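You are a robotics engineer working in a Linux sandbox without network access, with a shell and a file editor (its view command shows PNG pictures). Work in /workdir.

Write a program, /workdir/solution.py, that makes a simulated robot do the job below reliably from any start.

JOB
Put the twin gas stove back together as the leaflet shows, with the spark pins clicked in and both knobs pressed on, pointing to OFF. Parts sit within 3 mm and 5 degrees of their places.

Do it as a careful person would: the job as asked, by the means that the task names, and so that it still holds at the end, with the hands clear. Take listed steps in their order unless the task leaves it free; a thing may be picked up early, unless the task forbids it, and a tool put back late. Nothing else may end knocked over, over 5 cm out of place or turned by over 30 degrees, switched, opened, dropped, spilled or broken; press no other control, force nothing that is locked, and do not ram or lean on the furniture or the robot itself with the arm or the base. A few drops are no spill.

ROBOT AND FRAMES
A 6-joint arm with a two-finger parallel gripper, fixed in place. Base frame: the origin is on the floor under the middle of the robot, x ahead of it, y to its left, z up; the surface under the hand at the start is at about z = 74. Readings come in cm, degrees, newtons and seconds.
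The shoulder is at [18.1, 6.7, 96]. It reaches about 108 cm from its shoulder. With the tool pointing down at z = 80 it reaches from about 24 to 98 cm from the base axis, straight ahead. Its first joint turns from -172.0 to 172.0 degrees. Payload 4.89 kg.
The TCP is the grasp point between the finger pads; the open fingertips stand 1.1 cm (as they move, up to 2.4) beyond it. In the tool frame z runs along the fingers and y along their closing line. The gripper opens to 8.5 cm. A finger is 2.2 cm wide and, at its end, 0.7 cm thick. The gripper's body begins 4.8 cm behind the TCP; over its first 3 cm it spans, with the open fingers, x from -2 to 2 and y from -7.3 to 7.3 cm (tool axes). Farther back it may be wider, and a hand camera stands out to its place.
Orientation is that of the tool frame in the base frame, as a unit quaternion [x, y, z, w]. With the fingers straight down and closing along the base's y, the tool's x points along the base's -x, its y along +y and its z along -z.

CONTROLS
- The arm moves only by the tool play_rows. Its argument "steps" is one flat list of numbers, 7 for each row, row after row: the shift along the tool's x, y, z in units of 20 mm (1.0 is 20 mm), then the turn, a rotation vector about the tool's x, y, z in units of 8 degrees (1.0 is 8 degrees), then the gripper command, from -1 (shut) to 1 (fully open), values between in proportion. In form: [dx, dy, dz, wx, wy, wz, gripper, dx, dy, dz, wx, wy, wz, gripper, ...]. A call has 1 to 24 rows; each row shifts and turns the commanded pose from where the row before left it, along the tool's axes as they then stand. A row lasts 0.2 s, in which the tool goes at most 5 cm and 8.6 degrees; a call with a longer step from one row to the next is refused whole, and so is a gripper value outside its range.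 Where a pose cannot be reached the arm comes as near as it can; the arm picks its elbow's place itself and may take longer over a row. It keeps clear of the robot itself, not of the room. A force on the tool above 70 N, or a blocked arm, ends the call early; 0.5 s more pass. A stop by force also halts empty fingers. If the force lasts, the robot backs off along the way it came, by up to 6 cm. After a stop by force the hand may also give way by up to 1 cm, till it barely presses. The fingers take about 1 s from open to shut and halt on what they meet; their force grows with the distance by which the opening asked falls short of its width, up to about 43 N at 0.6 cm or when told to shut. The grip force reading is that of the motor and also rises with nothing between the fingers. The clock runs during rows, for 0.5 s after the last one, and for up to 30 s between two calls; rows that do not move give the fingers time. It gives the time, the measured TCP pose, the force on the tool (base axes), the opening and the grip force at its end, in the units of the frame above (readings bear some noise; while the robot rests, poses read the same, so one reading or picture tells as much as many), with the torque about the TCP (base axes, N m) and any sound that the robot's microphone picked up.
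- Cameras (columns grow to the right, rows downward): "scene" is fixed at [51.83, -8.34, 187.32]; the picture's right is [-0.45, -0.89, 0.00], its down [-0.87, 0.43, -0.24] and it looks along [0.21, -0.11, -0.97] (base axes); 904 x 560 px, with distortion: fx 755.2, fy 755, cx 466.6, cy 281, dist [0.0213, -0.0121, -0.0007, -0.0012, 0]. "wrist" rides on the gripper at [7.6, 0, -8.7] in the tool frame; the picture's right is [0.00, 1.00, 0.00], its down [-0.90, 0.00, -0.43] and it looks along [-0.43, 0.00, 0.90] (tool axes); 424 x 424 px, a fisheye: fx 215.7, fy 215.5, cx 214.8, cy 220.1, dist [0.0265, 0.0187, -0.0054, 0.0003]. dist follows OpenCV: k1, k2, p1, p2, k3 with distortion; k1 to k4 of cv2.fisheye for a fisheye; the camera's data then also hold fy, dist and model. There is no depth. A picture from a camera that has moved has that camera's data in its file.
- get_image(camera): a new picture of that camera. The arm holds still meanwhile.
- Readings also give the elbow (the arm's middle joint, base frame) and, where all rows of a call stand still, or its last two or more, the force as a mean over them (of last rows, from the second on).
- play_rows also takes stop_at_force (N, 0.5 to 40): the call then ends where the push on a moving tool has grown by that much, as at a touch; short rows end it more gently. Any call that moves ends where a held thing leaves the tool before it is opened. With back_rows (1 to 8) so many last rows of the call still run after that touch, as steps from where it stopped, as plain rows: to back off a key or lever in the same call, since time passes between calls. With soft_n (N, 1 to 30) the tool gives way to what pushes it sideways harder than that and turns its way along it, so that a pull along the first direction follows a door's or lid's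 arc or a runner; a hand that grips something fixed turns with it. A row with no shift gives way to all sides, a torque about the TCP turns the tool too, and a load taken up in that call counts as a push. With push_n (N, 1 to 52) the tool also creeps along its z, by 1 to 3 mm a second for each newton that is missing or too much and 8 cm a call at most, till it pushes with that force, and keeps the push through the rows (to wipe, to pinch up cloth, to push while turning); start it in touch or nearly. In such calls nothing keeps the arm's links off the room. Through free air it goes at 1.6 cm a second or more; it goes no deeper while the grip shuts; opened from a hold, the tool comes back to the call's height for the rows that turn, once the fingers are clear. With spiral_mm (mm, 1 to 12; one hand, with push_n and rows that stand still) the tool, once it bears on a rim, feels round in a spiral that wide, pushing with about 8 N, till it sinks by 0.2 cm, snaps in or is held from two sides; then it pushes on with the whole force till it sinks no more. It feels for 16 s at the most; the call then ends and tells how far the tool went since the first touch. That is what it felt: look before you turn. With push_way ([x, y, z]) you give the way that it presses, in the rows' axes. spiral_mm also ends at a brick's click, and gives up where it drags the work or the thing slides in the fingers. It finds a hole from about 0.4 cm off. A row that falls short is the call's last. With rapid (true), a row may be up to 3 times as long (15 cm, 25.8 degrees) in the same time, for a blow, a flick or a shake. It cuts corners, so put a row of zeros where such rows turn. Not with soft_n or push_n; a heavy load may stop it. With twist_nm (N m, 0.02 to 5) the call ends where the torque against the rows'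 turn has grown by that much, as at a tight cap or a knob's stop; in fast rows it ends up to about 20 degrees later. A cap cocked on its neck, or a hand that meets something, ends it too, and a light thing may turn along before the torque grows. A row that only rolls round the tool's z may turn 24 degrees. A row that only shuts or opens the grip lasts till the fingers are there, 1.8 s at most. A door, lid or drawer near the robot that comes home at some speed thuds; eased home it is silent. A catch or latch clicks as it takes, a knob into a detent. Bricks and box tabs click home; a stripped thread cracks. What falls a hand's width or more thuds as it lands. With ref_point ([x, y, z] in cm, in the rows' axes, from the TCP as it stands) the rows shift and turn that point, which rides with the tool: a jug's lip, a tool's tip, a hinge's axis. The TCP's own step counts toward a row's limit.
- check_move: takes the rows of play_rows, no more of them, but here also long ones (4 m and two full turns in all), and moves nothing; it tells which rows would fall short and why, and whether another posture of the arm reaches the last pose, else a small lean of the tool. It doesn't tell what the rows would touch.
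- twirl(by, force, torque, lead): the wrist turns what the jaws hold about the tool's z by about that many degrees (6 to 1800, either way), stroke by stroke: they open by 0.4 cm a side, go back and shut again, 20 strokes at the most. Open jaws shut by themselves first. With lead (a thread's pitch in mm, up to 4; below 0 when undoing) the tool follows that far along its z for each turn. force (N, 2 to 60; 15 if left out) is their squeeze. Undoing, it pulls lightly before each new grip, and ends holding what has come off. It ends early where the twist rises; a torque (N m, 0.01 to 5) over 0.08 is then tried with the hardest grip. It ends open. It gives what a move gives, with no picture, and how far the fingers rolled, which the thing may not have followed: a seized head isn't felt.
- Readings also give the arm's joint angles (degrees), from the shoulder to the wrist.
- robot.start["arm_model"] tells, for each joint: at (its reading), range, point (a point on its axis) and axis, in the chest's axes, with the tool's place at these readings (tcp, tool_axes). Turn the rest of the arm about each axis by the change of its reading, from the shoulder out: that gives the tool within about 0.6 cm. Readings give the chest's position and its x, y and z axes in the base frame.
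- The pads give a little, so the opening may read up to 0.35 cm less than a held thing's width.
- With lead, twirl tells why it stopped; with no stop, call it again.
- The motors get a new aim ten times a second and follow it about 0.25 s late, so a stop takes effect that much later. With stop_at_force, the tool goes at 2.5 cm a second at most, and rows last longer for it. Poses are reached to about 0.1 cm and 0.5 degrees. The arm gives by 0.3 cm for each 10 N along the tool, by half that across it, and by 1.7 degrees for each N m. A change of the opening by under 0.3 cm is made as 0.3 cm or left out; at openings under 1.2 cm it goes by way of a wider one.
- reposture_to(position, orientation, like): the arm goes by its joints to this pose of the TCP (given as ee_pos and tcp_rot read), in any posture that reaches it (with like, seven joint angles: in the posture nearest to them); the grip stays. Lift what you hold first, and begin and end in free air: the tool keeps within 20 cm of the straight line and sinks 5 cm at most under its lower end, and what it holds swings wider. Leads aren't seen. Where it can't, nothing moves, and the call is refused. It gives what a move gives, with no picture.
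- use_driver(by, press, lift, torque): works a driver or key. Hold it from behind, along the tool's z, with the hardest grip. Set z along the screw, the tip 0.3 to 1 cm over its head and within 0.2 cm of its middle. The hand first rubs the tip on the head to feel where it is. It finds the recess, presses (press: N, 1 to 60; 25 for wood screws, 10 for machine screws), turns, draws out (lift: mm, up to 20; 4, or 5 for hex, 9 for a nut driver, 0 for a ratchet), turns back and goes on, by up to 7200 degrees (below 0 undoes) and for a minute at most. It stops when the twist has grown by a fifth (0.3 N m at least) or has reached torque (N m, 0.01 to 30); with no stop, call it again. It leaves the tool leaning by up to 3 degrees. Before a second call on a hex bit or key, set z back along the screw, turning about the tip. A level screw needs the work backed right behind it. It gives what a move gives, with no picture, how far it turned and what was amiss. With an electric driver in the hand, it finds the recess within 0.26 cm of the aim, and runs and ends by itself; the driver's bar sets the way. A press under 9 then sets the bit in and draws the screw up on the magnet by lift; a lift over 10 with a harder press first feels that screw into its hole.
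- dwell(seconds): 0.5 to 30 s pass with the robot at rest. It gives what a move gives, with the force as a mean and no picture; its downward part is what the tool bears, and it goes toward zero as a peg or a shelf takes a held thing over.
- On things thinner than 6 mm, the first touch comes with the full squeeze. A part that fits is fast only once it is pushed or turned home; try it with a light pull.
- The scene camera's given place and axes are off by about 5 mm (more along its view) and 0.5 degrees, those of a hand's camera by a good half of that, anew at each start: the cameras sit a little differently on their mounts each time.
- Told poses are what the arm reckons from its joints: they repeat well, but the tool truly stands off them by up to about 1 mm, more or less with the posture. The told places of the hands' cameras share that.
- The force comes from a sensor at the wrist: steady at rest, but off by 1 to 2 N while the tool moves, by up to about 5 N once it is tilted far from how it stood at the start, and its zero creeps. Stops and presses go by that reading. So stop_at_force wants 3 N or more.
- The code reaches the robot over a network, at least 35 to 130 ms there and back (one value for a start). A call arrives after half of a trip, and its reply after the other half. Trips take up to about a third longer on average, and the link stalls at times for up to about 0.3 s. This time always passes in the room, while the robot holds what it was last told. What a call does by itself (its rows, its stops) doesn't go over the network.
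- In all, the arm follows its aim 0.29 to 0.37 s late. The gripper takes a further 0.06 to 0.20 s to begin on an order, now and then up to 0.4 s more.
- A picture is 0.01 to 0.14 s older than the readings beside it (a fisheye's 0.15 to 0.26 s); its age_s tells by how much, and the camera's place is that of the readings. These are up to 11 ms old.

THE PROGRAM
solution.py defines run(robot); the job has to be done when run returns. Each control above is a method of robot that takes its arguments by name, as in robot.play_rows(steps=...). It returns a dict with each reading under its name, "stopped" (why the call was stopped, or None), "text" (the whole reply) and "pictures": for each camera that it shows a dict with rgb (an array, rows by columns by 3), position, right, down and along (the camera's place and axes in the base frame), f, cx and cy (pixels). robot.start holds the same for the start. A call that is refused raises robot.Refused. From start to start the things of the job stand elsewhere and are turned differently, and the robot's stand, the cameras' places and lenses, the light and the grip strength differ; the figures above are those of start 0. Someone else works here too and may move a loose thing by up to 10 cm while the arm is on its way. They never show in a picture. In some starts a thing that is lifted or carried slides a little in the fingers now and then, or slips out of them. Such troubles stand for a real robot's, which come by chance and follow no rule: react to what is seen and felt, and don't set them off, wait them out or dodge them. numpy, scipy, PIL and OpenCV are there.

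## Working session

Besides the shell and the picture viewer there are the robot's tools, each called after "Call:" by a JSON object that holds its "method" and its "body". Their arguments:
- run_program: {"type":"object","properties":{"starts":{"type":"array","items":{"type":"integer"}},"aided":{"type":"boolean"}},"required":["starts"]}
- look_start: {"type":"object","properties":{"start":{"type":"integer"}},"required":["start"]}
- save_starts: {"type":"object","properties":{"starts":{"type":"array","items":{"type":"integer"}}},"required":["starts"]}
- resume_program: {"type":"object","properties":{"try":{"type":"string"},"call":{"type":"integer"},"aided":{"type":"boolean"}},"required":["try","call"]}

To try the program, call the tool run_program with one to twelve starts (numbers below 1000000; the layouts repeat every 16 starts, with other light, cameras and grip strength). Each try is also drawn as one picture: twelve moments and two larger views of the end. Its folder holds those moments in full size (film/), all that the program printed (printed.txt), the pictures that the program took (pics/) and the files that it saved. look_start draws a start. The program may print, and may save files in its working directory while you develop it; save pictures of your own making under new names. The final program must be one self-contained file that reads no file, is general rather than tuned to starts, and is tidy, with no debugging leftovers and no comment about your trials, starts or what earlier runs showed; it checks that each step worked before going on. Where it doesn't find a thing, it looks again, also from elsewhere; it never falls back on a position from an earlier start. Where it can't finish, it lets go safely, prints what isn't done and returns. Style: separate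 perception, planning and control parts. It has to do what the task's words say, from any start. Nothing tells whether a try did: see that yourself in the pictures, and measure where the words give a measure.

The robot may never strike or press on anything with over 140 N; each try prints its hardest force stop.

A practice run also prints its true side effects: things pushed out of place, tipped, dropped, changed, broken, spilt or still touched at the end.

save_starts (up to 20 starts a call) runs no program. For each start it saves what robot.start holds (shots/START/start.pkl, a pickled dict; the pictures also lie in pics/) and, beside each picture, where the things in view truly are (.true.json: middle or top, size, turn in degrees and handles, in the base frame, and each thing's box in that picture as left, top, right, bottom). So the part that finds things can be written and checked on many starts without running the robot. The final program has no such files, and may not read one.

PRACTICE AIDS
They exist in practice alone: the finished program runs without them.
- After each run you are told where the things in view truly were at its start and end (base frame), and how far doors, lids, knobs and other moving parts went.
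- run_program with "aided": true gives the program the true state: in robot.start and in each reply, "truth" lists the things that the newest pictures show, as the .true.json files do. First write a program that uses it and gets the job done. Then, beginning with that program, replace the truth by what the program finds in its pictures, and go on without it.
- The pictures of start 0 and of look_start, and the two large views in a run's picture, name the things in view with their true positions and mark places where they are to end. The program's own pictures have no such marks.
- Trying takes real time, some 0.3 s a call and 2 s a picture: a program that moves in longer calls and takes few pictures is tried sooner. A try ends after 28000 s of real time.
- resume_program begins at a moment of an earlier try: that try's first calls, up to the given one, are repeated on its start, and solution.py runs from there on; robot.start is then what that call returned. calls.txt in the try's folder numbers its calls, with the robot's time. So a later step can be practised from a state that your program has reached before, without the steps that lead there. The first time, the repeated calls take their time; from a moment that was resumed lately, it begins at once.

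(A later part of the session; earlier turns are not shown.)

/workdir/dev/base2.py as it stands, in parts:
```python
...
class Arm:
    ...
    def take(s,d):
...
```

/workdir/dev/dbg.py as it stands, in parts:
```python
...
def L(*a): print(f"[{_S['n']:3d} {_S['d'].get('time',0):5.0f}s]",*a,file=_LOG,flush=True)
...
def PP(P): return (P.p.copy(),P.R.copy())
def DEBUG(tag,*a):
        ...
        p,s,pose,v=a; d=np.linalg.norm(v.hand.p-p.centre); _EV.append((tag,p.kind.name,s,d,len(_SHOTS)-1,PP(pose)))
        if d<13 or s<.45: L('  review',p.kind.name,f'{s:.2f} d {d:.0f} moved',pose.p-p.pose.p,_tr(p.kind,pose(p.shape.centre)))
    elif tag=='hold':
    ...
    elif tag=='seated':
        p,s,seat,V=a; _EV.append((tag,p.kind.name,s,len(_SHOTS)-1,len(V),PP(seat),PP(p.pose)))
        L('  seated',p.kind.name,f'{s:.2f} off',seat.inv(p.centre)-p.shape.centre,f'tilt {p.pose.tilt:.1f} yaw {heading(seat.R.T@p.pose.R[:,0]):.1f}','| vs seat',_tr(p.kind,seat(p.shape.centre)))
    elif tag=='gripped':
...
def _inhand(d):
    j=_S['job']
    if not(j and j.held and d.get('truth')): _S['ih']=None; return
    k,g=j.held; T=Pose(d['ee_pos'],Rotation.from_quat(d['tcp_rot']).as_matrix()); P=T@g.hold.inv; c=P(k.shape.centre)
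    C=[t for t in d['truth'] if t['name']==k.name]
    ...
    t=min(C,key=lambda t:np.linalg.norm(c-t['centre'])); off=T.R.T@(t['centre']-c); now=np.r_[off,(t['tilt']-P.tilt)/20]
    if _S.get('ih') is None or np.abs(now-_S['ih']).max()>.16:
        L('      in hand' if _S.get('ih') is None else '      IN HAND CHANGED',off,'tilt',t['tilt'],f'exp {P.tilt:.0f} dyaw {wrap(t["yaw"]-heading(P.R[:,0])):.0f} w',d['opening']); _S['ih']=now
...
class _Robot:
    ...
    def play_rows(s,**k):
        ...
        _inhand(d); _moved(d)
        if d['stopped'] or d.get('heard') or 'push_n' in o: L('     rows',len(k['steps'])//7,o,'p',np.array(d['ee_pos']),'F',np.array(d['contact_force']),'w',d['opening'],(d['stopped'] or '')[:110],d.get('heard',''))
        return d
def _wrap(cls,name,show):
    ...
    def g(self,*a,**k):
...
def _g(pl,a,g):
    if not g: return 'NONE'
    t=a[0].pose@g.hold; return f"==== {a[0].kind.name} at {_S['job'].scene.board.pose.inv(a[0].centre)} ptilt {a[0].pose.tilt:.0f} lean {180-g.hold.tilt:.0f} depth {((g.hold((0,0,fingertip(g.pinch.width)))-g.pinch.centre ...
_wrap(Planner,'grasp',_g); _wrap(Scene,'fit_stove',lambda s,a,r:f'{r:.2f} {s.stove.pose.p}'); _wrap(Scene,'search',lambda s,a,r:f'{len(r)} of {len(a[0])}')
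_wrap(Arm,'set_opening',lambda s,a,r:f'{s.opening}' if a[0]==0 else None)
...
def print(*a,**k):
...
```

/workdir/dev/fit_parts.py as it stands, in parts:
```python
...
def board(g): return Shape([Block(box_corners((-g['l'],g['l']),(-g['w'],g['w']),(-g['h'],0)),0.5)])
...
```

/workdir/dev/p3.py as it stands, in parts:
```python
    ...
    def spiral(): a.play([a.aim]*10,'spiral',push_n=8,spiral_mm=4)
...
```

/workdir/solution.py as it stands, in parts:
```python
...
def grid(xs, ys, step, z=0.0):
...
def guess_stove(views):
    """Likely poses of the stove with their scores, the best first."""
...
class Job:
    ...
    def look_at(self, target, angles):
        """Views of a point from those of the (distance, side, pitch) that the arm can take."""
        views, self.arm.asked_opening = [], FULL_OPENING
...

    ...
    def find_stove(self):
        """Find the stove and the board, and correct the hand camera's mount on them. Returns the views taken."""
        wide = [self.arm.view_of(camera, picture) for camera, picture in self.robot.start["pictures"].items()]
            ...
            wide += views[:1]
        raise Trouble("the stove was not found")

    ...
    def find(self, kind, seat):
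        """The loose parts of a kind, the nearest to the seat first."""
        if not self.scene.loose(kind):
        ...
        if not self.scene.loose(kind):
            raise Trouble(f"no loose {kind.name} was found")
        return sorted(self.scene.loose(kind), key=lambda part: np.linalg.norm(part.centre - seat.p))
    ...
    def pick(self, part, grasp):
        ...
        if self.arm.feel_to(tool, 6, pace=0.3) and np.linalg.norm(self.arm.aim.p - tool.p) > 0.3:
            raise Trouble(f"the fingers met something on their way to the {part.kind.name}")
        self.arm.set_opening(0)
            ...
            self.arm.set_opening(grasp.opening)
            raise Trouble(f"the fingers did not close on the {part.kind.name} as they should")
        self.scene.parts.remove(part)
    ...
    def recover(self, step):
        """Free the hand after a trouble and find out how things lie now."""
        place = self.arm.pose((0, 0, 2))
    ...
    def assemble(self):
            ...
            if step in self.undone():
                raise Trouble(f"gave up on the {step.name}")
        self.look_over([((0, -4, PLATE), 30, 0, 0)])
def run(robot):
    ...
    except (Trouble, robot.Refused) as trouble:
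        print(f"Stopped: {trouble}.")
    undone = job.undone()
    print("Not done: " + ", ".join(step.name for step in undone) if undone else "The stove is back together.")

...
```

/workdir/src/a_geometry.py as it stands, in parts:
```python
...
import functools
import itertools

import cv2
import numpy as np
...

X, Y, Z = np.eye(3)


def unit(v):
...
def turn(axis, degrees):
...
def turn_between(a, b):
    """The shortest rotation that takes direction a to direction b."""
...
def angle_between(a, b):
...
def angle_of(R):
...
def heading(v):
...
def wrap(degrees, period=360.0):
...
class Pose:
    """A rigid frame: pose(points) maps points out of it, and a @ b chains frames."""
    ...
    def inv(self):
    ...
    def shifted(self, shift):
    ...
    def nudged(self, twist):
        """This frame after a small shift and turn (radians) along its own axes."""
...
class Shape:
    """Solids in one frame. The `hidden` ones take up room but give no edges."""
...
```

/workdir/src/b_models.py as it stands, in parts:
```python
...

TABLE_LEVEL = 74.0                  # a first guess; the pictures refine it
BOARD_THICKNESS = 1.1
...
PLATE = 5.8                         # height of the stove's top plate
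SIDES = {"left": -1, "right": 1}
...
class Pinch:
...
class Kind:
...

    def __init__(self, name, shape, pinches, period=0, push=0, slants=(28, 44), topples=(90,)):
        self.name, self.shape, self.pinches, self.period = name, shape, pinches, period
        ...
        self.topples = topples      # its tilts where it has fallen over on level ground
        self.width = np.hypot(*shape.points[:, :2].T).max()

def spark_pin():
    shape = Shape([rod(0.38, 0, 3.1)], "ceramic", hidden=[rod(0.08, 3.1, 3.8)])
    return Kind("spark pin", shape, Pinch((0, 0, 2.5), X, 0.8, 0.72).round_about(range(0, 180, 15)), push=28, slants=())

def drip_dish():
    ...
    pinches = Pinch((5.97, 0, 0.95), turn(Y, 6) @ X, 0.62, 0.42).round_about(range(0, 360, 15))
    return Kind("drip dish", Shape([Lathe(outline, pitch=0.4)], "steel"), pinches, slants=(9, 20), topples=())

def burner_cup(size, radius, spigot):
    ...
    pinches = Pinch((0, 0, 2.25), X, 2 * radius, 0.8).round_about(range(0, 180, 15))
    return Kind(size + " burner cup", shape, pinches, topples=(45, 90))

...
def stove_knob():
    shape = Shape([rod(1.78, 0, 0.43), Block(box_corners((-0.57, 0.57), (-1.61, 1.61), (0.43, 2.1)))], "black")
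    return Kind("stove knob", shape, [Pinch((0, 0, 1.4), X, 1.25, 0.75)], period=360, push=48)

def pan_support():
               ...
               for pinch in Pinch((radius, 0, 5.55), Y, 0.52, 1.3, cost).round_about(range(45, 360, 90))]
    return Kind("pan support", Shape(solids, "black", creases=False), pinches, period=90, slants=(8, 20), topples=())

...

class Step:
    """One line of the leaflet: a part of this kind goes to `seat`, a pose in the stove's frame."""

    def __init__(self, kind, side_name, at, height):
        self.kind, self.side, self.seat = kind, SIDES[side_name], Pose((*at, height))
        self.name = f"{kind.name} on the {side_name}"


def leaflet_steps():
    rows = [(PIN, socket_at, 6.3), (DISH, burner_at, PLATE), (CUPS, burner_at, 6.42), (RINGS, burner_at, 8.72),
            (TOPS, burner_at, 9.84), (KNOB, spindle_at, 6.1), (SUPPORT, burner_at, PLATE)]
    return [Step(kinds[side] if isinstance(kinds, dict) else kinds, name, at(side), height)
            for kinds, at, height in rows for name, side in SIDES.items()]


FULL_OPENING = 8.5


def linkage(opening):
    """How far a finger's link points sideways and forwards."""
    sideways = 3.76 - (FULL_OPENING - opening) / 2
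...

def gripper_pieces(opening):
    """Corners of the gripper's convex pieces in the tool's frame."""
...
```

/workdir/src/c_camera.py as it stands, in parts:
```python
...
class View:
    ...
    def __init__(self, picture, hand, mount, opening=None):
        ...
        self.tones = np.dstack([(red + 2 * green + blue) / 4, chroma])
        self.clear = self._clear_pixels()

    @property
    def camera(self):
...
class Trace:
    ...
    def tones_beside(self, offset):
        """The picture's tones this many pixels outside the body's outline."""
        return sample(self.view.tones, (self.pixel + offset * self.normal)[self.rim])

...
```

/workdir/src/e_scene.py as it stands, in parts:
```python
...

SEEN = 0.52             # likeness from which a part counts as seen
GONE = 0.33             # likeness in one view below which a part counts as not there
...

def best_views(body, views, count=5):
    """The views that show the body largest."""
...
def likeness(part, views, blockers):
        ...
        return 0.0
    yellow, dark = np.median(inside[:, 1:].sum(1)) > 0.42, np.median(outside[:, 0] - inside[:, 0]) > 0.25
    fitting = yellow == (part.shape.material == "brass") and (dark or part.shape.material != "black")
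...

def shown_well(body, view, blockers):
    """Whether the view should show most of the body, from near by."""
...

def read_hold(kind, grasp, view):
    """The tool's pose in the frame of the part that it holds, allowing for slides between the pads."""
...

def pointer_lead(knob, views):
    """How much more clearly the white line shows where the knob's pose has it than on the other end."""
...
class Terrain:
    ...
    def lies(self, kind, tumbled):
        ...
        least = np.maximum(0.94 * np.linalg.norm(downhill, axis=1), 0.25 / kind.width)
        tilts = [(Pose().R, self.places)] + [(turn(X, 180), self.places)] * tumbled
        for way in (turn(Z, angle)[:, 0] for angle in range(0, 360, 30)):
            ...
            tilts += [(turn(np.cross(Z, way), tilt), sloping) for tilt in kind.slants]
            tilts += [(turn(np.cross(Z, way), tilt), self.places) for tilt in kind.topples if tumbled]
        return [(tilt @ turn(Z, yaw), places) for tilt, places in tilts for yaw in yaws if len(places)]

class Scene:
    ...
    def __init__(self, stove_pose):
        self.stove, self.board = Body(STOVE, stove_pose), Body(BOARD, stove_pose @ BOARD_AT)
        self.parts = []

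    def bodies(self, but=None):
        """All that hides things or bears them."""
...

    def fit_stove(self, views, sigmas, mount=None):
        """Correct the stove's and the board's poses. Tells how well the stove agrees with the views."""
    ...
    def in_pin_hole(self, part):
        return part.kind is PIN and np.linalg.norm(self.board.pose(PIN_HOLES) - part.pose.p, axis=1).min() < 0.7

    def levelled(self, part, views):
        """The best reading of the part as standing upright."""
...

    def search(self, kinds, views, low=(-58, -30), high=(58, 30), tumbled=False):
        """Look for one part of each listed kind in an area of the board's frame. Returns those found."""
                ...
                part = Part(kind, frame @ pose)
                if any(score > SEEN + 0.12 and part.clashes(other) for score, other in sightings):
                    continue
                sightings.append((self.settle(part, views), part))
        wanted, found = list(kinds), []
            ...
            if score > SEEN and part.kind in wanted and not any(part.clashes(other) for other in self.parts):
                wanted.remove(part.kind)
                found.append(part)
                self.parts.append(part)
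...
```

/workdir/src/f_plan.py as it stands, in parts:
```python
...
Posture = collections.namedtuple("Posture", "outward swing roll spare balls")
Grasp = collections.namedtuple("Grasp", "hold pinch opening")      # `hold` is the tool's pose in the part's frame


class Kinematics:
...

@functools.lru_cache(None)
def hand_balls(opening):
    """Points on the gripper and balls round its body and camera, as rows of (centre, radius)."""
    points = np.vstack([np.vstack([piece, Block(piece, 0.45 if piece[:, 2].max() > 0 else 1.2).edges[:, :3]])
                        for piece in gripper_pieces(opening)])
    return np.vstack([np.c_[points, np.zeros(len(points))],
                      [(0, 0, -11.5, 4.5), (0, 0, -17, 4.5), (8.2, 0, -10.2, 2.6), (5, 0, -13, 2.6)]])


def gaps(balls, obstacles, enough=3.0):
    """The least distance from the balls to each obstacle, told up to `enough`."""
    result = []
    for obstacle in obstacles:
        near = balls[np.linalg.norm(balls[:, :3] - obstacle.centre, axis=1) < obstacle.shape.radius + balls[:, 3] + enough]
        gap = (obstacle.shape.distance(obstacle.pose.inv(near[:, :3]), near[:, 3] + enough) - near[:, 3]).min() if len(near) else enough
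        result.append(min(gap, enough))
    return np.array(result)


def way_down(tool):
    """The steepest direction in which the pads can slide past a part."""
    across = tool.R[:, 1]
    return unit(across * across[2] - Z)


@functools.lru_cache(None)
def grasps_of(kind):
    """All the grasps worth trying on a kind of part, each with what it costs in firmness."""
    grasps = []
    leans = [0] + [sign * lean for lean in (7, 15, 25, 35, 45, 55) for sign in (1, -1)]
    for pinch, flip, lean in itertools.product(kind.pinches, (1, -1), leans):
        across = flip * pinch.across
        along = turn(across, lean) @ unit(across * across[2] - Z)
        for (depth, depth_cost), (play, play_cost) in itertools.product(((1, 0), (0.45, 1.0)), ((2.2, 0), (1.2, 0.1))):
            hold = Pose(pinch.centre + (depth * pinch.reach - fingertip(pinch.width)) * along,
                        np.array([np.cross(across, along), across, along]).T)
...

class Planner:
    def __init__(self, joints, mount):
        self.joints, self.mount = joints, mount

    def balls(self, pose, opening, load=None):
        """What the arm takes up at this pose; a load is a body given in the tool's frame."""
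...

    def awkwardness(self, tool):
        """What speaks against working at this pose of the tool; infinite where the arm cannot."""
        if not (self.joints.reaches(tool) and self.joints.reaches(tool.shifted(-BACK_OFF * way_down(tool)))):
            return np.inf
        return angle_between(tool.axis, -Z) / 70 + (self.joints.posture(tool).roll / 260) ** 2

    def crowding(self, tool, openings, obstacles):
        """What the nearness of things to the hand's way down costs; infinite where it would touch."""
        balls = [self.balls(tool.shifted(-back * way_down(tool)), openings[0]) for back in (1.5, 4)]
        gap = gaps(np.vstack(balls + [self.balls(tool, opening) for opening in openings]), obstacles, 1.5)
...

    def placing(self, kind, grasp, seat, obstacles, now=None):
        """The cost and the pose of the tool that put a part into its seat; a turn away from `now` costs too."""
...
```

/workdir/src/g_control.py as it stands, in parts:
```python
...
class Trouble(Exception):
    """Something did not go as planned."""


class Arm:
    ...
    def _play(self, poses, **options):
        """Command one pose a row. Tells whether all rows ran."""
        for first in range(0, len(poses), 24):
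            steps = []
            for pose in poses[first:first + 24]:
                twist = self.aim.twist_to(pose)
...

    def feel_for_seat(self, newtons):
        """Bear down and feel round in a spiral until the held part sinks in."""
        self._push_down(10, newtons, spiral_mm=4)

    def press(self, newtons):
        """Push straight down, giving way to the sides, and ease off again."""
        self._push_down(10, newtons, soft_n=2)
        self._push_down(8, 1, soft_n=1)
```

```bash
cd /workdir; cp -r src dev/src_014; python - <<'E'
def edit(p):
    global s,path
    if 'path' in globals(): open(path,'w').write(s)
    path=p; s=open(p).read() if p else None
def rep(a,b):
    global s
    assert s.count(a)==1,(s.count(a),a); s=s.replace(a,b)
def between(a,b,new):
    global s
    i=s.index(a); j=s.index(b,i) if b else len(s); s=s[:i]+new+s[j:]

edit('src/b_models.py')
between("    def __init__(self, name, shape, pinches, period=0","        self.width = np.hypot",'''    def __init__(self, name, shape, pinches, period=0, push=0, slants=(28, 44), topples=(90, 180), rights_from=72):
        self.name, self.shape, self.pinches, self.period = name, shape, pinches, period
        self.push = push                # newtons that click it home, or 0 where it only lies in its seat
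        self.slants = slants            # its tilts where it lies down a step
        self.topples = topples          # its tilts where it has fallen over on level ground
        self.rights_from = rights_from  # the greatest tilt from which it falls upright by itself
''')
rep('''    return Kind("spark pin", shape, Pinch((0, 0, 2.5), X, 0.8, 0.72).round_about(range(0, 180, 15)), push=28, slants=())''',
'''    pinches = Pinch((0, 0, 2.5), X, 0.8, 0.72).round_about(range(0, 180, 15))
    return Kind("spark pin", shape, pinches, push=28, slants=(), topples=(90,), rights_from=0)''')
rep("slants=(9, 20), topples=())","slants=(9, 20), topples=(180,))")
rep("topples=(45, 90))","topples=(heading((radius - spigot, 1.65)), 90, 180))")
rep('''    return Kind("stove knob", shape, [Pinch((0, 0, 1.4), X, 1.25, 0.75)], period=360, push=48)''',
'''    pinches = [Pinch((0, 0, 1.4), X, 1.25, 0.75), Pinch((0, 0, 1.4), Y, 3.25, 0.75, 2.5), Pinch((0, 0, 0.25), Y, 3.56, 1.2, 5)]
    return Kind("stove knob", shape, pinches, period=360, push=48, topples=(96, 126, 180), rights_from=45)''')
rep("period=90, slants=(8, 20), topples=())","period=90, slants=(8, 20), topples=(), rights_from=0)")
between("class Step:","FULL_OPENING =",'''class Step:
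    """One line of the leaflet: a part of this kind goes to `seat`, a pose in the stove's frame.

    The steps of one `pile` put their parts on or over one another.
    """

    def __init__(self, kind, side_name, at, height, pile):
        self.kind, self.seat, self.pile = kind, Pose((*at, height)), (side_name, pile)
        self.name = f"{kind.name} on the {side_name}"


def leaflet_steps():
    rows = [(PIN, socket_at, 6.3, "pin"), (DISH, burner_at, PLATE, "round the burner"), (CUPS, burner_at, 6.42, "burner"),
            (RINGS, burner_at, 8.72, "burner"), (TOPS, burner_at, 9.84, "burner"), (KNOB, spindle_at, 6.1, "knob"),
            (SUPPORT, burner_at, PLATE, "round the burner")]
    return [Step(kinds[side] if isinstance(kinds, dict) else kinds, name, at(side), height, pile)
            for kinds, at, height, pile in rows for name, side in SIDES.items()]


''')

edit('src/c_camera.py')
rep("""        self.clear = self._clear_pixels()
""","""        self.clear = self._clear_pixels()
        self.brightness = np.median(self.tones[self.clear > 0, 0])
""")
rep("""        \"\"\"The picture's tones this many pixels outside the body's outline.\"\"\"
        return sample(self.view.tones, (self.pixel + offset * self.normal)[self.rim])""",
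"""        \"\"\"The tones this many pixels outside the body's outline; brightness counts from the picture's median.\"\"\"
        return sample(self.view.tones, (self.pixel + offset * self.normal)[self.rim]) - (self.view.brightness, 0, 0)""")

edit('src/e_scene.py')
between("SEEN = 0.52","def best_views",'''SEEN = 0.54             # likeness from which a search counts a part as seen
STILL_THERE = 0.4       # likeness below which a part is not where it was thought to be
SEAT_PLAY = 0.28, 4.5   # how far, and by how many degrees, a part may be off its seat
TOPPLED = 60            # tilt from which a part counts as fallen over
CELL = 0.25


class Part(Body):
    """A part of the stove. `step` is the line of the leaflet that it fulfils, once it does."""

    def __init__(self, kind, pose, step=None):
        super().__init__(kind.shape, pose)
        self.kind, self.step = kind, step
        self.faint = False          # whether it was once taken for gone while it lay where it does

    def clashes(self, other):
        """Whether both are readings of one and the same thing."""
        near = np.linalg.norm(self.centre - other.centre) < max(min(self.kind.width, other.kind.width), 1.0)
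        return near and (self.kind is other.kind or other.step is None)

    def sits_in(self, seat):
        twisted = abs(wrap(heading(seat.R.T @ self.pose.R[:, 0]), self.kind.period)) if self.kind.period else 0
        return (np.linalg.norm(self.centre - seat(self.shape.centre)) < SEAT_PLAY[0]
                and max(angle_between(self.pose.axis, seat.axis), twisted) < SEAT_PLAY[1])


''')
between("    yellow, dark = np.median","def shown_well",'''    brightness, material = np.median(inside[:, 0]), part.shape.material
    dark = brightness < -0.7 or (material == "black" and np.median(outside[:, 0] - inside[:, 0]) > 0.25)
    yellow = np.median(inside[:, 1:].sum(1)) > 0.42
    fitting = yellow if material == "brass" else not yellow and dark == (material == "black")
    return agreement(traces) * (1 if fitting else 0.7)


''')
between("def read_hold","def pointer_lead",'''def reread(part, pivot, rooms, views, blockers):
    """Fit a part anew with ever more slack; a freer reading counts only where it is clearly the better one."""
    best = -1, None
    for room in rooms:
        wide = np.diag(room)[room > slack(0.25, 0.25, 0.25, 4.5, 4.5, 4.5)]
        starts = [(part.pose @ pivot).nudged(twist) @ pivot.inv for twist in [np.zeros(6), *wide, *-wide]]
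        reading = best_reading(part.kind, starts, pivot, room, views, blockers)
        if reading[0] > best[0] + 0.05:
            best = reading
    return best


def read_hold(kind, grasp, view):
    """The tool's pose in the frame of the part that it holds, allowing for slides between the pads."""
    part, rock = Part(kind, view.hand @ grasp.hold.inv), 3 * (kind is DISH)
    pivot = Pose(grasp.pinch.centre, part.pose.R.T @ turn_between(view.hand.axis, way_down(view.hand)) @ view.hand.R)
    rooms = slack(0.04, 0.03, 0.04, 0.5, 0.5, 0.5), slack(0.04, 0.03, 0.45, rock, 0.5, 0.5), slack(0.5, 0.03, 0.45, rock, 8, 1)
    score, pose = reread(part, pivot, rooms, [view], [])
    DEBUG("hold", kind, score, grasp, pose.inv @ view.hand, view)
    slid = np.linalg.norm(pose(part.shape.centre) - part.centre) > 0.2 or angle_between(pose.axis, part.pose.axis) > 3
    return pose.inv @ view.hand if slid and score > STILL_THERE else grasp.hold


''')
rep("tilts = [(Pose().R, self.places)] + [(turn(X, 180), self.places)] * tumbled","tilts = [(np.eye(3), self.places)]")
rep("for tilt in kind.topples if tumbled]","for tilt in kind.topples\n                      if tumbled and (tilt < 180 or way[0] == 1)]")
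rep("""        self.parts = []

    def bodies""","""        self.parts, self.forgotten = [], []

    def bodies""")
rep("""    def fit_stove(self""","""    def forget(self, parts):
        self.parts = [part for part in self.parts if part not in parts]
        self.forgotten += parts

    def fit_stove(self""")
between("    def levelled(","    def search(",'''    def at_rest(self, part, views):
        """The best reading of the part as lying on level ground, at the nearest tilt that it can keep there."""
        tilt = min((0, *part.kind.topples), key=lambda tilt: abs(tilt - part.pose.tilt))
        if abs(tilt - part.pose.tilt) > 12:
            return 0, None
        pivot = Pose(part.shape.centre)
        pose = Pose(part.centre, turn(np.cross(Z, part.pose.axis), tilt - part.pose.tilt) @ part.pose.R) @ pivot.inv
        points = pose(part.shape.points)
        feet = points[points[:, 2] < points[:, 2].min() + 0.05]
        ground = self.board.pose.p[2] if self.in_pin_hole(part) else heights_under(feet, self.bodies(but=part)).max()
        pose = pose.shifted((ground - feet[:, 2].min()) * Z)
        room = slack(0.4, 0.4, 0.03, 0, 0, 12 * bool(part.kind.period or tilt % 180))
        return best_reading(part.kind, [pose], pivot @ Pose(R=pose.R.T), room, views, self.blockers(but=part))

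    def settle(self, part, views):
        """Fit a roughly placed loose part to the views. Tells its likeness."""
        views, pivot = best_views(part, views), Pose(part.shape.centre)
        room, rock = slack(0.5, 0.5, 0.5, 10, 10, 12 * bool(part.kind.period)), min(0.2, 0.5 / part.kind.width)
        twists = [np.zeros(6)] + [size * np.eye(6)[k] for k, size in ((2, 0.4), (3, rock), (3, -rock), (4, rock), (4, -rock))]

        def reading(starts):
            return best_reading(part.kind, starts, pivot, room, views, self.blockers(but=part),
                                doubt=lambda guess: 0.4 * max(self.sunk(guess) - 0.15, 0))

        if self.in_pin_hole(part):
            score, part.pose = self.at_rest(part, views)
            return score
        score, part.pose = reading([part.pose])
        level_score, level_pose = self.at_rest(part, views) if score > 0.35 else (0, None)
        if score > 0.35 and level_score < max(score - 0.08, SEEN + 0.05):
            for _ in range(2):
                lifted = part.pose.shifted(self.sunk(part) * Z)
                score, part.pose = reading([(lifted @ pivot).nudged(twist) @ pivot.inv for twist in twists])
        if level_score > max(score - 0.08, 0):
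            score, part.pose = level_score, level_pose
        if part.kind is KNOB and pointer_lead(part, views) < 0:
            part.pose = part.pose @ Pose(R=turn(Z, 180))
        if not part.kind.period:
            part.pose = Pose(part.pose.p, turn(Z, heading(np.cross(Z, part.pose.axis))) @ turn(X, part.pose.tilt))
        return score

    def follow(self, part, view):
        """Correct a loose part's place by a close view. Tells whether it is still there."""
        rooms = [slack(size, size, 0, 0, 0, 10 * size * bool(part.kind.period)) for size in (0.12, 0.4)]
        score, pose = reread(part, Pose(R=part.pose.R.T), rooms, [view], self.blockers(part))
        DEBUG("review", part, score, pose, view)
        if score > STILL_THERE and np.linalg.norm(view.hand.p - part.centre) < 13:
            part.pose = pose
        return score > STILL_THERE or part.faint

    def review(self, view):
        """Forget the loose parts that a new view shows to be gone, and return them."""
        gone = [part for part in self.parts
                if part.step is None and shown_well(part, view, self.blockers(part)) and not self.follow(part, view)]
        self.forget(gone)
        return gone

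    def shows_seated(self, step, views):
        """Whether the views show the part of this step in its seat."""
        seat = self.stove.pose @ step.seat
        part, spin = Part(step.kind, seat), bool(step.kind.period)
        blockers = [body for body in self.blockers(part) if getattr(body, "step", None) is not step]
        rooms = slack(0.06, 0.06, 0.03, 0.3, 0.3, spin), slack(0.4, 0.4, 0.3, 6, 6, 6 * spin)
        score, part.pose = reread(part, Pose(part.shape.centre), rooms, best_views(part, views), blockers)
        DEBUG("seated", part, score, seat, views)
        return score > STILL_THERE and part.sits_in(seat) and (part.kind is not KNOB or pointer_lead(part, views) > 0)

    def uppermost(self):
        """The seated parts that have nothing of their pile on them."""
        return list({part.step.pile: part for part in self.parts if part.step}.values())

''')
rep("return part.kind is PIN and np.linalg.norm(self.board.pose(PIN_HOLES) - part.pose.p, axis=1).min() < 0.7",
    "upright_pin = part.kind is PIN and part.pose.tilt < 12\n        return upright_pin and np.linalg.norm(self.board.pose(PIN_HOLES) - part.pose.p, axis=1).min() < 0.7")
rep("""                if any(score > SEEN + 0.12 and part.clashes(other) for score, other in sightings):
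                    continue
                sightings.append((self.settle(part, views), part))""","""                if not any(score > SEEN + 0.12 and part.clashes(other) and angle_between(pose.axis, frame.R.T @ other.pose.axis) < 45
                           for score, other in sightings):
                    sightings.append((self.settle(part, views), part))""")
rep("""                wanted.remove(part.kind)
""","""                part.faint = any(np.linalg.norm(old.centre - part.centre) < 0.4 for old in self.forgotten)
                wanted.remove(part.kind)
""")

edit('src/f_plan.py')
between("def way_down","class Planner:",'''@functools.lru_cache(None)
def grasps_of(kind, toppled):
    """All the grasps worth trying on a kind of part, each with what it costs in firmness.

    One that has fallen over may be taken from any side, also by a mere corner of the pads.
    """
    grasps, leans = [], (7, 15, *range(25, 180 if toppled else 60, 10))
    for pinch, flip, lean in itertools.product(kind.pinches, (1, -1), (0, *leans, *np.negative(leans))):
        across = flip * pinch.across
        along = turn(across, lean) @ unit(across * across[2] - Z)
        bites = [(0, pinch.reach, 0), (0, 0.45 * pinch.reach, 1)] + [(0.88, 0.22, 2), (-0.88, 0.22, 2)] * toppled
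        for (aside, depth, bite_cost), (play, play_cost) in itertools.product(bites, ((2.2, 0), (1.2, 0.1))):
            pads = Pose(pinch.centre, np.array([np.cross(across, along), across, along]).T)
            cost = abs(lean) / (12 if kind.push else 35) + pinch.cost + bite_cost + play_cost
            grasps.append((cost, Grasp(pads @ Pose((aside, 0, depth - fingertip(pinch.width))), pinch,
                                       min(pinch.width + play, FULL_OPENING))))
    return grasps


def ways_to_sit(kind, seat):
    """The goals for a part that goes to its seat: a function that lists (cost, pose of the part) for a grasp."""
    return lambda grasp: [(0, seat @ Pose(R=turn(Z, yaw))) for yaw in range(0, 360, kind.period or 10)]


def ways_to_lie(part, spot):
    """The goals for a part that is put down at a spot: so that it ends upright, or else with its head to the robot."""
    def goals(grasp):
        tilts = [(tilt / 30, tilt) for tilt in (0, 25, 45, 60, 72) if tilt <= part.kind.rights_from] + [(6, part.pose.tilt)]
        for (cost, tilt), sign, yaw in itertools.product(tilts, (1, -1), range(0, 360, 30)):
            R = turn(Z, yaw) @ turn(grasp.pinch.across * (1, 1, 0), sign * tilt)
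            yield cost * (1 + 0.3 * R[:2, 2] @ unit(spot[:2])), Pose(spot - (part.shape.points @ R[2]).min() * Z, R)
    return goals


''')
rep("""        self.joints, self.mount = joints, mount
""","""        self.joints, self.mount = joints, mount
        self.failed = []            # poses of the tool at which a grasp came to nothing
""")
between("    def awkwardness","    def crowding",'''    def awkwardness(self, tool):
        """What speaks against working at this pose of the tool; infinite where the arm cannot."""
        lean = angle_between(tool.axis, -Z)
        if lean > 62 or not (self.joints.reaches(tool) and self.joints.reaches(backed_off(tool))):
            return np.inf
        failures = sum(np.linalg.norm(old.p - tool.p) < 1 and angle_of(old.R.T @ tool.R) < 20 for old in self.failed)
        return lean / 70 + (self.joints.posture(tool).roll / 260) ** 2 + 0.5 * failures

''')
rep("balls = [self.balls(tool.shifted(-back * way_down(tool)), openings[0]) for back in (1.5, 4)]","balls = [self.balls(backed_off(tool, back), openings[0]) for back in (1.5, 4)]")
between("    def placing(",None,'''    def placing(self, grasp, goals, obstacles):
        """The cost and the pose of the tool that put a part so held to the best of its goals."""
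        options = [(cost + self.awkwardness(pose @ grasp.hold), pose @ grasp.hold) for cost, pose in goals(grasp)]
        best = np.inf, None
        for cost, tool in sorted(options, key=first):
            if cost < best[0]:
                cost += self.crowding(tool, (grasp.pinch.width + RELEASE_PLAY, grasp.pinch.width), obstacles)
                best = min(best, (cost, tool), key=first)
        return best

    def plan(self, part, goals, obstacles):
        """The best way to take the part from where it lies to one of the goals, or None."""
        toppled = part.pose.tilt > TOPPLED
        options = [(cost + self.awkwardness(part.pose @ grasp.hold), grasp) for cost, grasp in grasps_of(part.kind, toppled)
                   if not toppled or abs(part.pose.R[2] @ grasp.pinch.across) < 0.2]
        best, placings = (np.inf, None), {}
        least_pick = least_place = np.inf
        for cost, grasp in sorted(options, key=first):
            if cost == np.inf or cost + 0.7 * (least_pick + least_place) > best[0] < np.inf:
                break
            tool = part.pose @ grasp.hold
            pick = self.crowding(tool, (grasp.opening, grasp.pinch.width), obstacles) \\
                + self.crowding(tool, (grasp.opening,), [part])
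            if cost + pick < best[0]:
                alike = tuple(np.r_[grasp.hold.R[2] if part.kind.period < 360 else grasp.hold.R.ravel(), grasp.hold.inv.p].round(2))
                if alike not in placings:
                    placings[alike] = self.placing(grasp, goals, obstacles)
                place, tool = placings[alike]
                least_pick, least_place = min(least_pick, pick), min(least_place, place)
                if cost + pick + place < best[0]:
                    best = cost + pick + place, Plan(grasp, tool @ grasp.hold.inv)
        return best[1]

    def plan_aside(self, part, board, obstacles):
        """A way to lay the part out handier on a free spot of the board, or None."""
        width = part.kind.width + 1
        spots = board(grid((-44 + width, 44 - width), (-16 + width, 16 - width), 2))
        things = [body for body in obstacles if body.shape not in (BOARD_BULK, TABLE_BULK)] + [Body(Shape([PIN_BLOCK]), board)]
        room = np.array([gaps(np.array([[*spot + Z, width]]), things, 9).min() for spot in spots])
        handy = room - 0.1 * np.linalg.norm(spots - part.centre, axis=1) - 0.3 * np.abs(np.hypot(*spots[:, :2].T) - 68)
        for k in np.argsort(-handy)[:12:4]:
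            plan = room[k] > 1 and self.plan(part, ways_to_lie(part, spots[k]), obstacles)
            if plan:
                return plan
        return None

    def cross_grasp(self, part, tool, obstacles):
        """The best grasp on a standing part that closes across the way in which the tool now does, or None."""
        options = [(cost + self.awkwardness(part.pose @ grasp.hold) + 6 * abs(part.pose.R @ grasp.pinch.across @ tool.R[:, 1]), grasp)
                   for cost, grasp in grasps_of(part.kind, False)]
        return next((grasp for cost, grasp in sorted(options, key=first)[:100]
                     if cost + self.crowding(part.pose @ grasp.hold, (grasp.opening, 0), obstacles) < np.inf), None)
''')
rep('''Grasp = collections.namedtuple("Grasp", "hold pinch opening")      # `hold` is the tool's pose in the part's frame
''','''Grasp = collections.namedtuple("Grasp", "hold pinch opening")      # `hold` is the tool's pose in the part's frame
Plan = collections.namedtuple("Plan", "grasp goal")                # `goal` is the part's pose where it is let go
''')
rep('''@functools.lru_cache(None)
def grasps_of''','''def backed_off(tool, by=BACK_OFF):
    return tool.shifted(-by * way_down(tool))


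@functools.lru_cache(None)
def grasps_of''')

edit('src/a_geometry.py')
rep("import itertools\n","import itertools\nimport operator\n")
rep("X, Y, Z = np.eye(3)\n","X, Y, Z = np.eye(3)\nfirst = operator.itemgetter(0)\n")
edit('src/b_models.py')
rep('''def gripper_pieces(opening):''','''def way_down(tool):
    """The steepest direction in which the pads can slide past a part."""
    across = tool.R[:, 1]
    return unit(across * across[2] - Z)


def gripper_pieces(opening):''')

edit('src/g_control.py')
rep("for first in range(0, len(poses), 24):","for row in range(0, len(poses), 24):")
rep("poses[first:first + 24]","poses[row:row + 24]")
between("    def feel_for_seat",None,'''    def feel_for_seat(self, newtons):
        """Bear down and feel round in a spiral. Tells whether the held part sank in or is held from the sides."""
        self._push_down(10, newtons, spiral_mm=4)
        return any(word in str(self.stopped) for word in ("sank", "snap", "two sides"))

    def press(self, newtons):
        """Push straight down, giving way to the sides, and ease off again."""
        self._push_down(10, newtons, soft_n=2)
        self._push_down(8, 1, soft_n=1)

    def give_way(self):
        self._play([self.aim] * 5, soft_n=1)
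        self.aim = self.pose

    @property
    def clicked(self):
        return "snap" in self.sounds or "click" in self.sounds
''')
edit(None)
E
cat > src/h_job.py <<'E'


# ======================================================================================
# The job
# ======================================================================================

ATTEMPTS = 10           # for each line of the leaflet

# Looks as (target in the stove's frame, distance, side, pitch); see Planner.look.
STOVE_LOOKS = [((0, 0, PLATE), 21, 90, 0), ((0, 0, PLATE), 21, 150, 0), ((0, 0, PLATE), 21, -90, 0),
               ((-7, 0, PLATE), 19, -60, -30), ((7, 0, PLATE), 19, 0, -35), ((7, 0, PLATE), 19, 60, -30),
               ((0, -4, PLATE), 20, 0, 22)]
BOARD_LOOKS = [((32, 2, 0), 25, 0, 0), ((33, -16, 0), 23, 0, 0), ((16, -17, 0), 22, 0, 0), ((0, -17, 0), 22, 0, 0),
               ((-16, -17, 0), 22, 0, 0), ((-33, -16, 0), 23, 0, 0), ((-34, 2, 0), 25, 0, 0), ((-30, -6, 0), 22, -100, -10)]
ROUND_ABOUT = [(23, -80, -20), (23, 0, -25), (23, 80, -20), (23, 0, 15)]      # (distance, side, pitch)

Load = collections.namedtuple("Load", "part grasp")         # `part` tells where it was taken from


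class Job:
    def __init__(self, robot):
        self.robot, self.arm = robot, Arm(robot)
        self.planner = Planner(self.arm.joints, self.arm.mount)
        self.steps, self.scene, self.load = leaflet_steps(), None, None
        self.clicked_in = set()     # the steps whose part was heard to click

    # ---- getting about -----------------------------------------------------------------

    def in_the_way(self):
        return self.scene.obstacles() + [Body(PARTS_ROOM, self.scene.board.pose)]

    def go(self, pose):
        load = self.load and Body(self.load.part.shape, self.load.grasp.hold.inv)
        opening = max(self.arm.opening, self.arm.asked_opening)
        self.arm.move(*self.planner.route(self.arm.aim, pose, opening, self.in_the_way(), load))

    def back_off(self):
        self.arm.move(self.arm.joints.drawn_in(backed_off(self.arm.aim)), pace=1.5)

    def look_at(self, target, angles):
        """Views of a point from those of the (distance, side, pitch) that the arm can take."""
        views, self.arm.asked_opening = [], FULL_OPENING
        for distance, side, pitch in angles:
            pose = self.planner.look(target, distance, self.in_the_way(), side, pitch)
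            if pose:
                self.go(pose)
                views.append(self.arm.look())
        return views

    def look_over(self, looks):
        return [view for target, *angles in looks for view in self.look_at(self.scene.stove.pose(target), [angles])]

    # ---- finding things ----------------------------------------------------------------

    def find_stove(self):
        """Find the stove and the board, and correct the hand camera's mount on them. Returns the views taken."""
        wide = [self.arm.view_of(camera, picture) for camera, picture in self.robot.start["pictures"].items()]
        for _, guess in guess_stove(wide):
            self.scene = Scene(guess)
            views = self.look_over([((0, -4, PLATE), 32, 0, 0)])
            self.scene = Scene(guess_stove(wide + views)[0][1])
            if self.scene.fit_stove(views, (8, 6, 4, 3, 2, 1.2)) > 0.35:
                views += self.look_over(STOVE_LOOKS + BOARD_LOOKS)
                if self.scene.fit_stove(views, (5, 3, 2, 1.2, 0.8, 0.7), self.arm.mount) > 0.5:
                    return views
            wide += views[:1]
        raise Trouble("the stove was not found")

    def missing(self):
        wanted = collections.Counter(step.kind for step in self.steps)
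        return list((wanted - collections.Counter(part.kind for part in self.scene.parts)).elements())

    def search_near(self, point):
        """Look for the missing parts round a point, however they lie. Returns the views taken."""
        point = np.r_[point[:2], heights_under(np.array([point]), self.scene.bodies())]
        centre = self.scene.board.pose.inv(point)[:2]
        views = self.look_at(point, ROUND_ABOUT)
        for view in views:
            self.scene.review(view)
        self.scene.search(self.missing(), views, centre - 21, centre + 21, tumbled=True)
        return views

    def find(self, kind, seat):
        """The loose parts of a kind, the nearest to the seat first."""
        if not self.scene.loose(kind):
            self.scene.search([kind], self.look_over(BOARD_LOOKS + STOVE_LOOKS[::2]), tumbled=True)
        if not self.scene.loose(kind):
            raise Trouble(f"no loose {kind.name} was found")
        return sorted(self.scene.loose(kind), key=lambda part: np.linalg.norm(part.centre - seat.p))

    # ---- handling parts ----------------------------------------------------------------

    def reach_for(self, part, grasp):
        """Bring the open fingers round the part, looking on the way whether things still lie where they did."""
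        self.arm.asked_opening = FULL_OPENING
        self.go(backed_off(part.pose @ grasp.hold))
        gone = self.scene.review(self.arm.look())
        if gone:
            raise Trouble(f"the {gone[0].kind.name} is not where it was", gone[0].centre)
        tool = part.pose @ grasp.hold
        self.arm.set_opening(grasp.opening)
        self.arm.move(backed_off(tool))
        if self.arm.feel_to(tool, 6, pace=0.3) and np.linalg.norm(self.arm.aim.p - tool.p) > 0.3:
            self.planner.failed.append(tool)
            raise Trouble(f"the fingers met something on their way to the {part.kind.name}")
        view = self.arm.look()
        if not self.scene.follow(part, view) or np.linalg.norm((part.pose @ grasp.hold).p - tool.p) > 0.5:
            raise Trouble(f"the {part.kind.name} is not between the fingers")
        if part.kind is KNOB and pointer_lead(part, [view]) < -0.1:
            raise Trouble("the knob points the other way")

    def pick(self, part, grasp):
        self.reach_for(part, grasp)
        self.arm.set_opening(0)
        if abs(self.arm.opening - grasp.pinch.width) > min(0.35, grasp.pinch.width / 2):
            self.planner.failed.append(self.arm.aim)
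            self.arm.set_opening(grasp.opening)
            raise Trouble(f"the fingers did not close on the {part.kind.name} as they should")
        off = (part.pose @ grasp.hold).inv(self.arm.pose.p) * (1, 0, 1)
        self.load = Load(part, grasp._replace(hold=grasp.hold @ Pose(off)))
        self.scene.parts.remove(part)
        self.back_off()

    def holding(self):
        return bool(self.load) and self.arm.opening > self.load.grasp.pinch.width / 2

    def lower_to(self, goal):
        """Carry the held part over its goal and lower it till it touches. Tells how high above the goal it is then."""
        part, grasp = self.load
        self.go((goal @ grasp.hold).shifted(HOVER * Z))
        hold = grasp.hold if part.kind.push or not self.holding() else read_hold(part.kind, grasp, self.arm.look())
        if hold is not grasp.hold and self.arm.joints.reaches(goal @ hold):
            grasp = grasp._replace(hold=hold)
            self.load = Load(part, grasp)
            self.arm.move((goal @ hold).shifted(HOVER * Z))
        tool, self.arm.sounds = goal @ grasp.hold, ""
        if self.holding():
            self.arm.feel_to(tool.shifted(-0.6 * Z), 4, pace=0.15, slow=2.0)
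        if not self.holding():
            raise Trouble(f"the {part.kind.name} slipped out of the fingers")
        DEBUG("touch", self.arm.pose.p - tool.p)
        return self.arm.pose.p[2] - tool.p[2]

    def release(self):
        self.arm.set_opening(self.load.grasp.pinch.width + RELEASE_PLAY)
        self.load = None
        self.back_off()

    def put_down(self, goal):
        """Leave the held part at a place that is not its seat, and see how it lies there."""
        self.lower_to(goal)
        self.release()
        self.search_near(goal.p)

    def push_home(self, kind):
        """Press the held part in, feeling for its hole where it does not click at once."""
        self.arm.press(kind.push)
        if not self.arm.clicked:
            if not self.arm.feel_for_seat(10) and not self.arm.clicked:
                raise Trouble(f"the {kind.name} did not find its hole")
            self.arm.press(kind.push)

    def finish_pin(self, pin):
        """Press a pin on its head if it has not clicked. Then grip it crosswise: the flat pads set it upright."""
        grasp = self.planner.cross_grasp(pin, self.arm.aim, self.scene.obstacles())
        if not grasp:
            return
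        tool = pin.pose @ grasp.hold
        self.go(backed_off(tool))
        if not self.arm.clicked:
            head = Pose(pin.pose((0, 0, pin.shape.points[:, 2].max())) - fingertip(0) * tool.axis, tool.R)
            self.arm.set_opening(0)
            self.arm.move(head.shifted(2.5 * Z))
            if self.arm.feel_to(head, 4):
                self.arm.press(1.5 * PIN.push)
            self.arm.move(backed_off(tool))
        self.arm.set_opening(grasp.opening)
        if not self.arm.feel_to(tool, 6, pace=0.3):
            self.arm.set_opening(0)
            self.arm.give_way()
            self.arm.set_opening(grasp.opening)
        self.back_off()

    def confirm(self, step):
        """Look from two sides, and in doubt from more, whether the step's part sits in its seat."""
        seat = self.scene.stove.pose @ step.seat
        self.arm.set_opening(FULL_OPENING)
        side = wrap(heading(-self.arm.pose.R[:, 0]) - heading(self.arm.joints.posture(self.arm.pose).outward))
        views = [self.arm.look()] + self.look_at(seat(step.kind.shape.centre), [(19, side - np.copysign(85, side), -10)])
        if not (self.scene.shows_seated(step, views) or self.scene.shows_seated(step, views + self.look_at(seat.p, ROUND_ABOUT))):
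            raise Trouble(f"the {step.kind.name} does not sit right", seat.p)
        self.scene.parts.append(Part(step.kind, seat, step))

    # ---- the leaflet's steps -----------------------------------------------------------

    def install(self, step, part, plan):
        self.pick(part, plan.grasp)
        height = self.lower_to(plan.goal)
        if step.kind.push:
            self.push_home(step.kind)
        elif height > 0.2:
            self.arm.feel_for_seat(8)
        self.release()
        if step.kind is PIN:
            self.finish_pin(Part(PIN, plan.goal))
        if self.arm.clicked:
            self.clicked_in.add(step)
        elif step.kind.push:
            raise Trouble(f"the {step.kind.name} did not click", plan.goal.p)
        self.confirm(step)

    def attempt(self, step):
        """One go at a line of the leaflet: fit its part, or else lay the part out so that it can be fitted."""
        kind, seat = step.kind, self.scene.stove.pose @ step.seat
        parts = self.find(kind, seat)
        if parts[0].sits_in(seat) and (step in self.clicked_in or not kind.push):
            self.scene.parts.remove(parts[0])
            return self.scene.parts.append(Part(kind, seat, step))
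        for part in parts:
            obstacles = self.scene.obstacles(but=part)
            if part.pose.tilt < TOPPLED or not kind.rights_from:
                plan = self.planner.plan(part, ways_to_sit(kind, seat), obstacles)
                if plan:
                    return self.install(step, part, plan)
            plan = self.planner.plan_aside(part, self.scene.board.pose, obstacles)
            if plan:
                self.pick(part, plan.grasp)
                return self.put_down(plan.goal)
        raise Trouble(f"no grasp was found for the {kind.name}", parts[0].centre)

    def inspect(self, views, near):
        """Check the uppermost of the parts that lie loosely in their seats near a point; look for those that do not."""
        astray = [part for part in self.scene.uppermost() if not part.kind.push
                  and np.linalg.norm((part.centre - near)[:2]) < 12 and not self.scene.shows_seated(part.step, views)]
        if astray:
            print("Out of its seat: " + ", ".join(part.step.name for part in astray))
            self.scene.forget(astray)
            self.search_near(astray[0].centre)

    def recover(self, kind, place):
        """Free the hand after a trouble and find out how things lie now."""
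        place = self.arm.pose((0, 0, 2)) if place is None else place
        self.back_off()
        if self.holding():
            return self.put_down(self.load.part.pose)
        self.load = None
        self.scene.forget([part for part in self.scene.loose(kind) if np.linalg.norm((part.centre - place)[:2]) < 9])
        self.inspect(self.search_near(place), place)

    def undone(self):
        done = [part.step for part in self.scene.parts] if self.scene else []
        return [step for step in self.steps if step not in done]

    def work_through(self, tries):
        """Do the open steps in the leaflet's order."""
        trouble = None
        while self.undone():
            step = self.undone()[0]
            tries[step] += 1
            if tries[step] > 2 * ATTEMPTS:
                raise Trouble(f"gave up on the {step.name}")
            try:
                pending, trouble = trouble, None
                if pending:
                    self.recover(step.kind, pending.place)
                else:
                    self.attempt(step)
            except Trouble as new:
                print(f"{step.name}: {new}")
                trouble = new

    def assemble(self):
        views = self.find_stove()
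        self.scene.search(self.missing(), views)
        tries = collections.Counter()
        while self.undone():
            self.work_through(tries)
            for side in SIDES.values():
                burner = self.scene.stove.pose((*burner_at(side), PLATE + 3))
                self.inspect(self.look_at(burner, ROUND_ABOUT[:3]), burner)

    def withdraw(self):
        """Put back what the hand still holds and take it well clear of the work."""
        if self.holding():
            self.lower_to(self.load.part.pose)
            self.release()
        if self.scene:
            self.look_over([((0, -4, PLATE), 34, 0, 0)])


def run(robot):
    job = Job(robot)
    for stage in (job.assemble, job.withdraw):
        try:
            stage()
        except (Trouble, robot.Refused) as trouble:
            print(f"Stopped: {trouble}.")
    undone = job.undone()
    print("Not done: " + ", ".join(step.name for step in undone) if undone else "The stove is back together.")
E
python - <<'E'
p='/workdir/src/g_control.py'; s=open(p).read()
s=s.replace('''    """Something did not go as planned."""
''','''    """Something did not go as planned. `place` is where to look into it, if not under the hand."""

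    def __init__(self, what, place=None):
        super().__init__(what)
        self.place = place
''')
open(p,'w').write(s)
p='/workdir/dev/dbg.py'; s=open(p).read()
s=s.replace("if not(j and j.held and d.get('truth'))","if not(j and j.load and d.get('truth'))").replace("k,g=j.held; T=","k,g=j.load.part.kind,j.load.grasp; T=")
s=s.replace("""    if not g: return 'NONE'
""","""    if not g: return 'NONE'
    goal=g.goal; g=g.grasp
""").replace("roll {pl.joints.posture(t).roll:.0f}\"","roll {pl.joints.posture(t).roll:.0f} w {g.pinch.width} goal tilt {goal.tilt:.0f} tool {180-(goal@g.hold).tilt:.0f}\"").replace("_wrap(Planner,'grasp',_g)","_wrap(Planner,'plan',_g); _wrap(Planner,'cross_grasp',lambda s,a,r:r and f'dot {a[0].pose.R@r.pinch.across@a[1].R[:,1]:.2f} lean {180-r.hold.tilt:.0f}')")
s=s.replace("if d<13 or s<.45:","if d<5 or s<.5 or np.linalg.norm(pose.p-p.pose.p)>.2:")
s=s.replace("p,s,seat,V=a; _EV.append((tag,p.kind.name,s,len(_SHOTS)-1,len(V),PP(seat),PP(p.pose)))\n        L('  seated',p.kind.name,f'{s:.2f} off'","p,s,seat,V=a; _EV.append((tag,p.kind.name,s,len(_SHOTS)-1,len(V),PP(seat),PP(p.pose)))\n        L('  seated',p.kind.name,len(V),f'{s:.2f} off'")
s=s.replace("'w',d['opening'],(d['stopped'] or '')[:110]","'w',d['opening'],d['gripper_force'],(d['stopped'] or '')[:90]")
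s=s.replace("np.abs(now-_S['ih']).max()>.16","np.abs(now-_S['ih']).max()>.25")
open(p,'w').write(s)
E
cat src/*.py dev/dbg.py > solution.py; python -m pyflakes solution.py 2>&1 | head; sed -n 1,20p dev/t_scene.py; python dev/t_scene.py 0 4 2>&1 | tail -30
```

```text
python3.13: No module named pyflakes
from t_cal import *
def load(d):
    V,mount,T=load_run(d); c=pickle.load(open(d+'/cal.pkl','rb')); mount.p,mount.R=c[0],c[1]
    sc=Scene(Pose(c[2],c[3])); sc.board.pose=Pose(c[4],c[5]); return V,T,sc,mount
if __name__=='__main__':
  for d in sorted(glob.glob('runs/01[12]_*'))[int(sys.argv[1])::int(sys.argv[2])]:
    V,T,sc,mount=load(d); t=time.time()
    F=sc.search([s.kind for s in leaflet_steps()],V); line=''
    for p in sorted(F,key=lambda p:p.kind.name):
        near=min(T,key=lambda t:np.linalg.norm(p.centre-t['centre'])); e=np.linalg.norm(p.centre-near['centre'])
        n=p.kind.name.split(); line+=f" {n[0][0]}{n[-1][0]}{'' if near['name']==p.kind.name else '!!!'} {p.score:.2f} e{e:.2f}"+(f" t{p.pose.tilt:.0f}/{near['tilt']}" if p.pose.tilt>.5 or near['tilt']>.5 else '')
        if p.kind.period: line+=f" y{wrap(heading(p.pose.R[:,0])-near['yaw'],p.kind.period):.0f}"
        if p.kind is KNOB: line+=f" L{pointer_lead(p,best_views(p,V)):.1f}"
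        line+=' |'
    print(d[-2:],f'{time.time()-t:.0f}s',len(F),line,flush=True)
    pickle.dump([(p.kind.name,p.pose.p,p.pose.R) for p in F],open(d+'/parts.pkl','wb'))
Traceback (most recent call last):
  File "/workdir/dev/t_scene.py", line 11, in <module>
    n=p.kind.name.split(); line+=f" {n[0][0]}{n[-1][0]}{'' if near['name']==p.kind.name else '!!!'} {p.score:.2f} e{e:.2f}"+(f" t{p.pose.tilt:.0f}/{near['tilt']}" if p.pose.tilt>.5 or near['tilt']>.5 else '')
                                                                                                     ^^^^^^^
AttributeError: 'Part' object has no attribute 'score'
```

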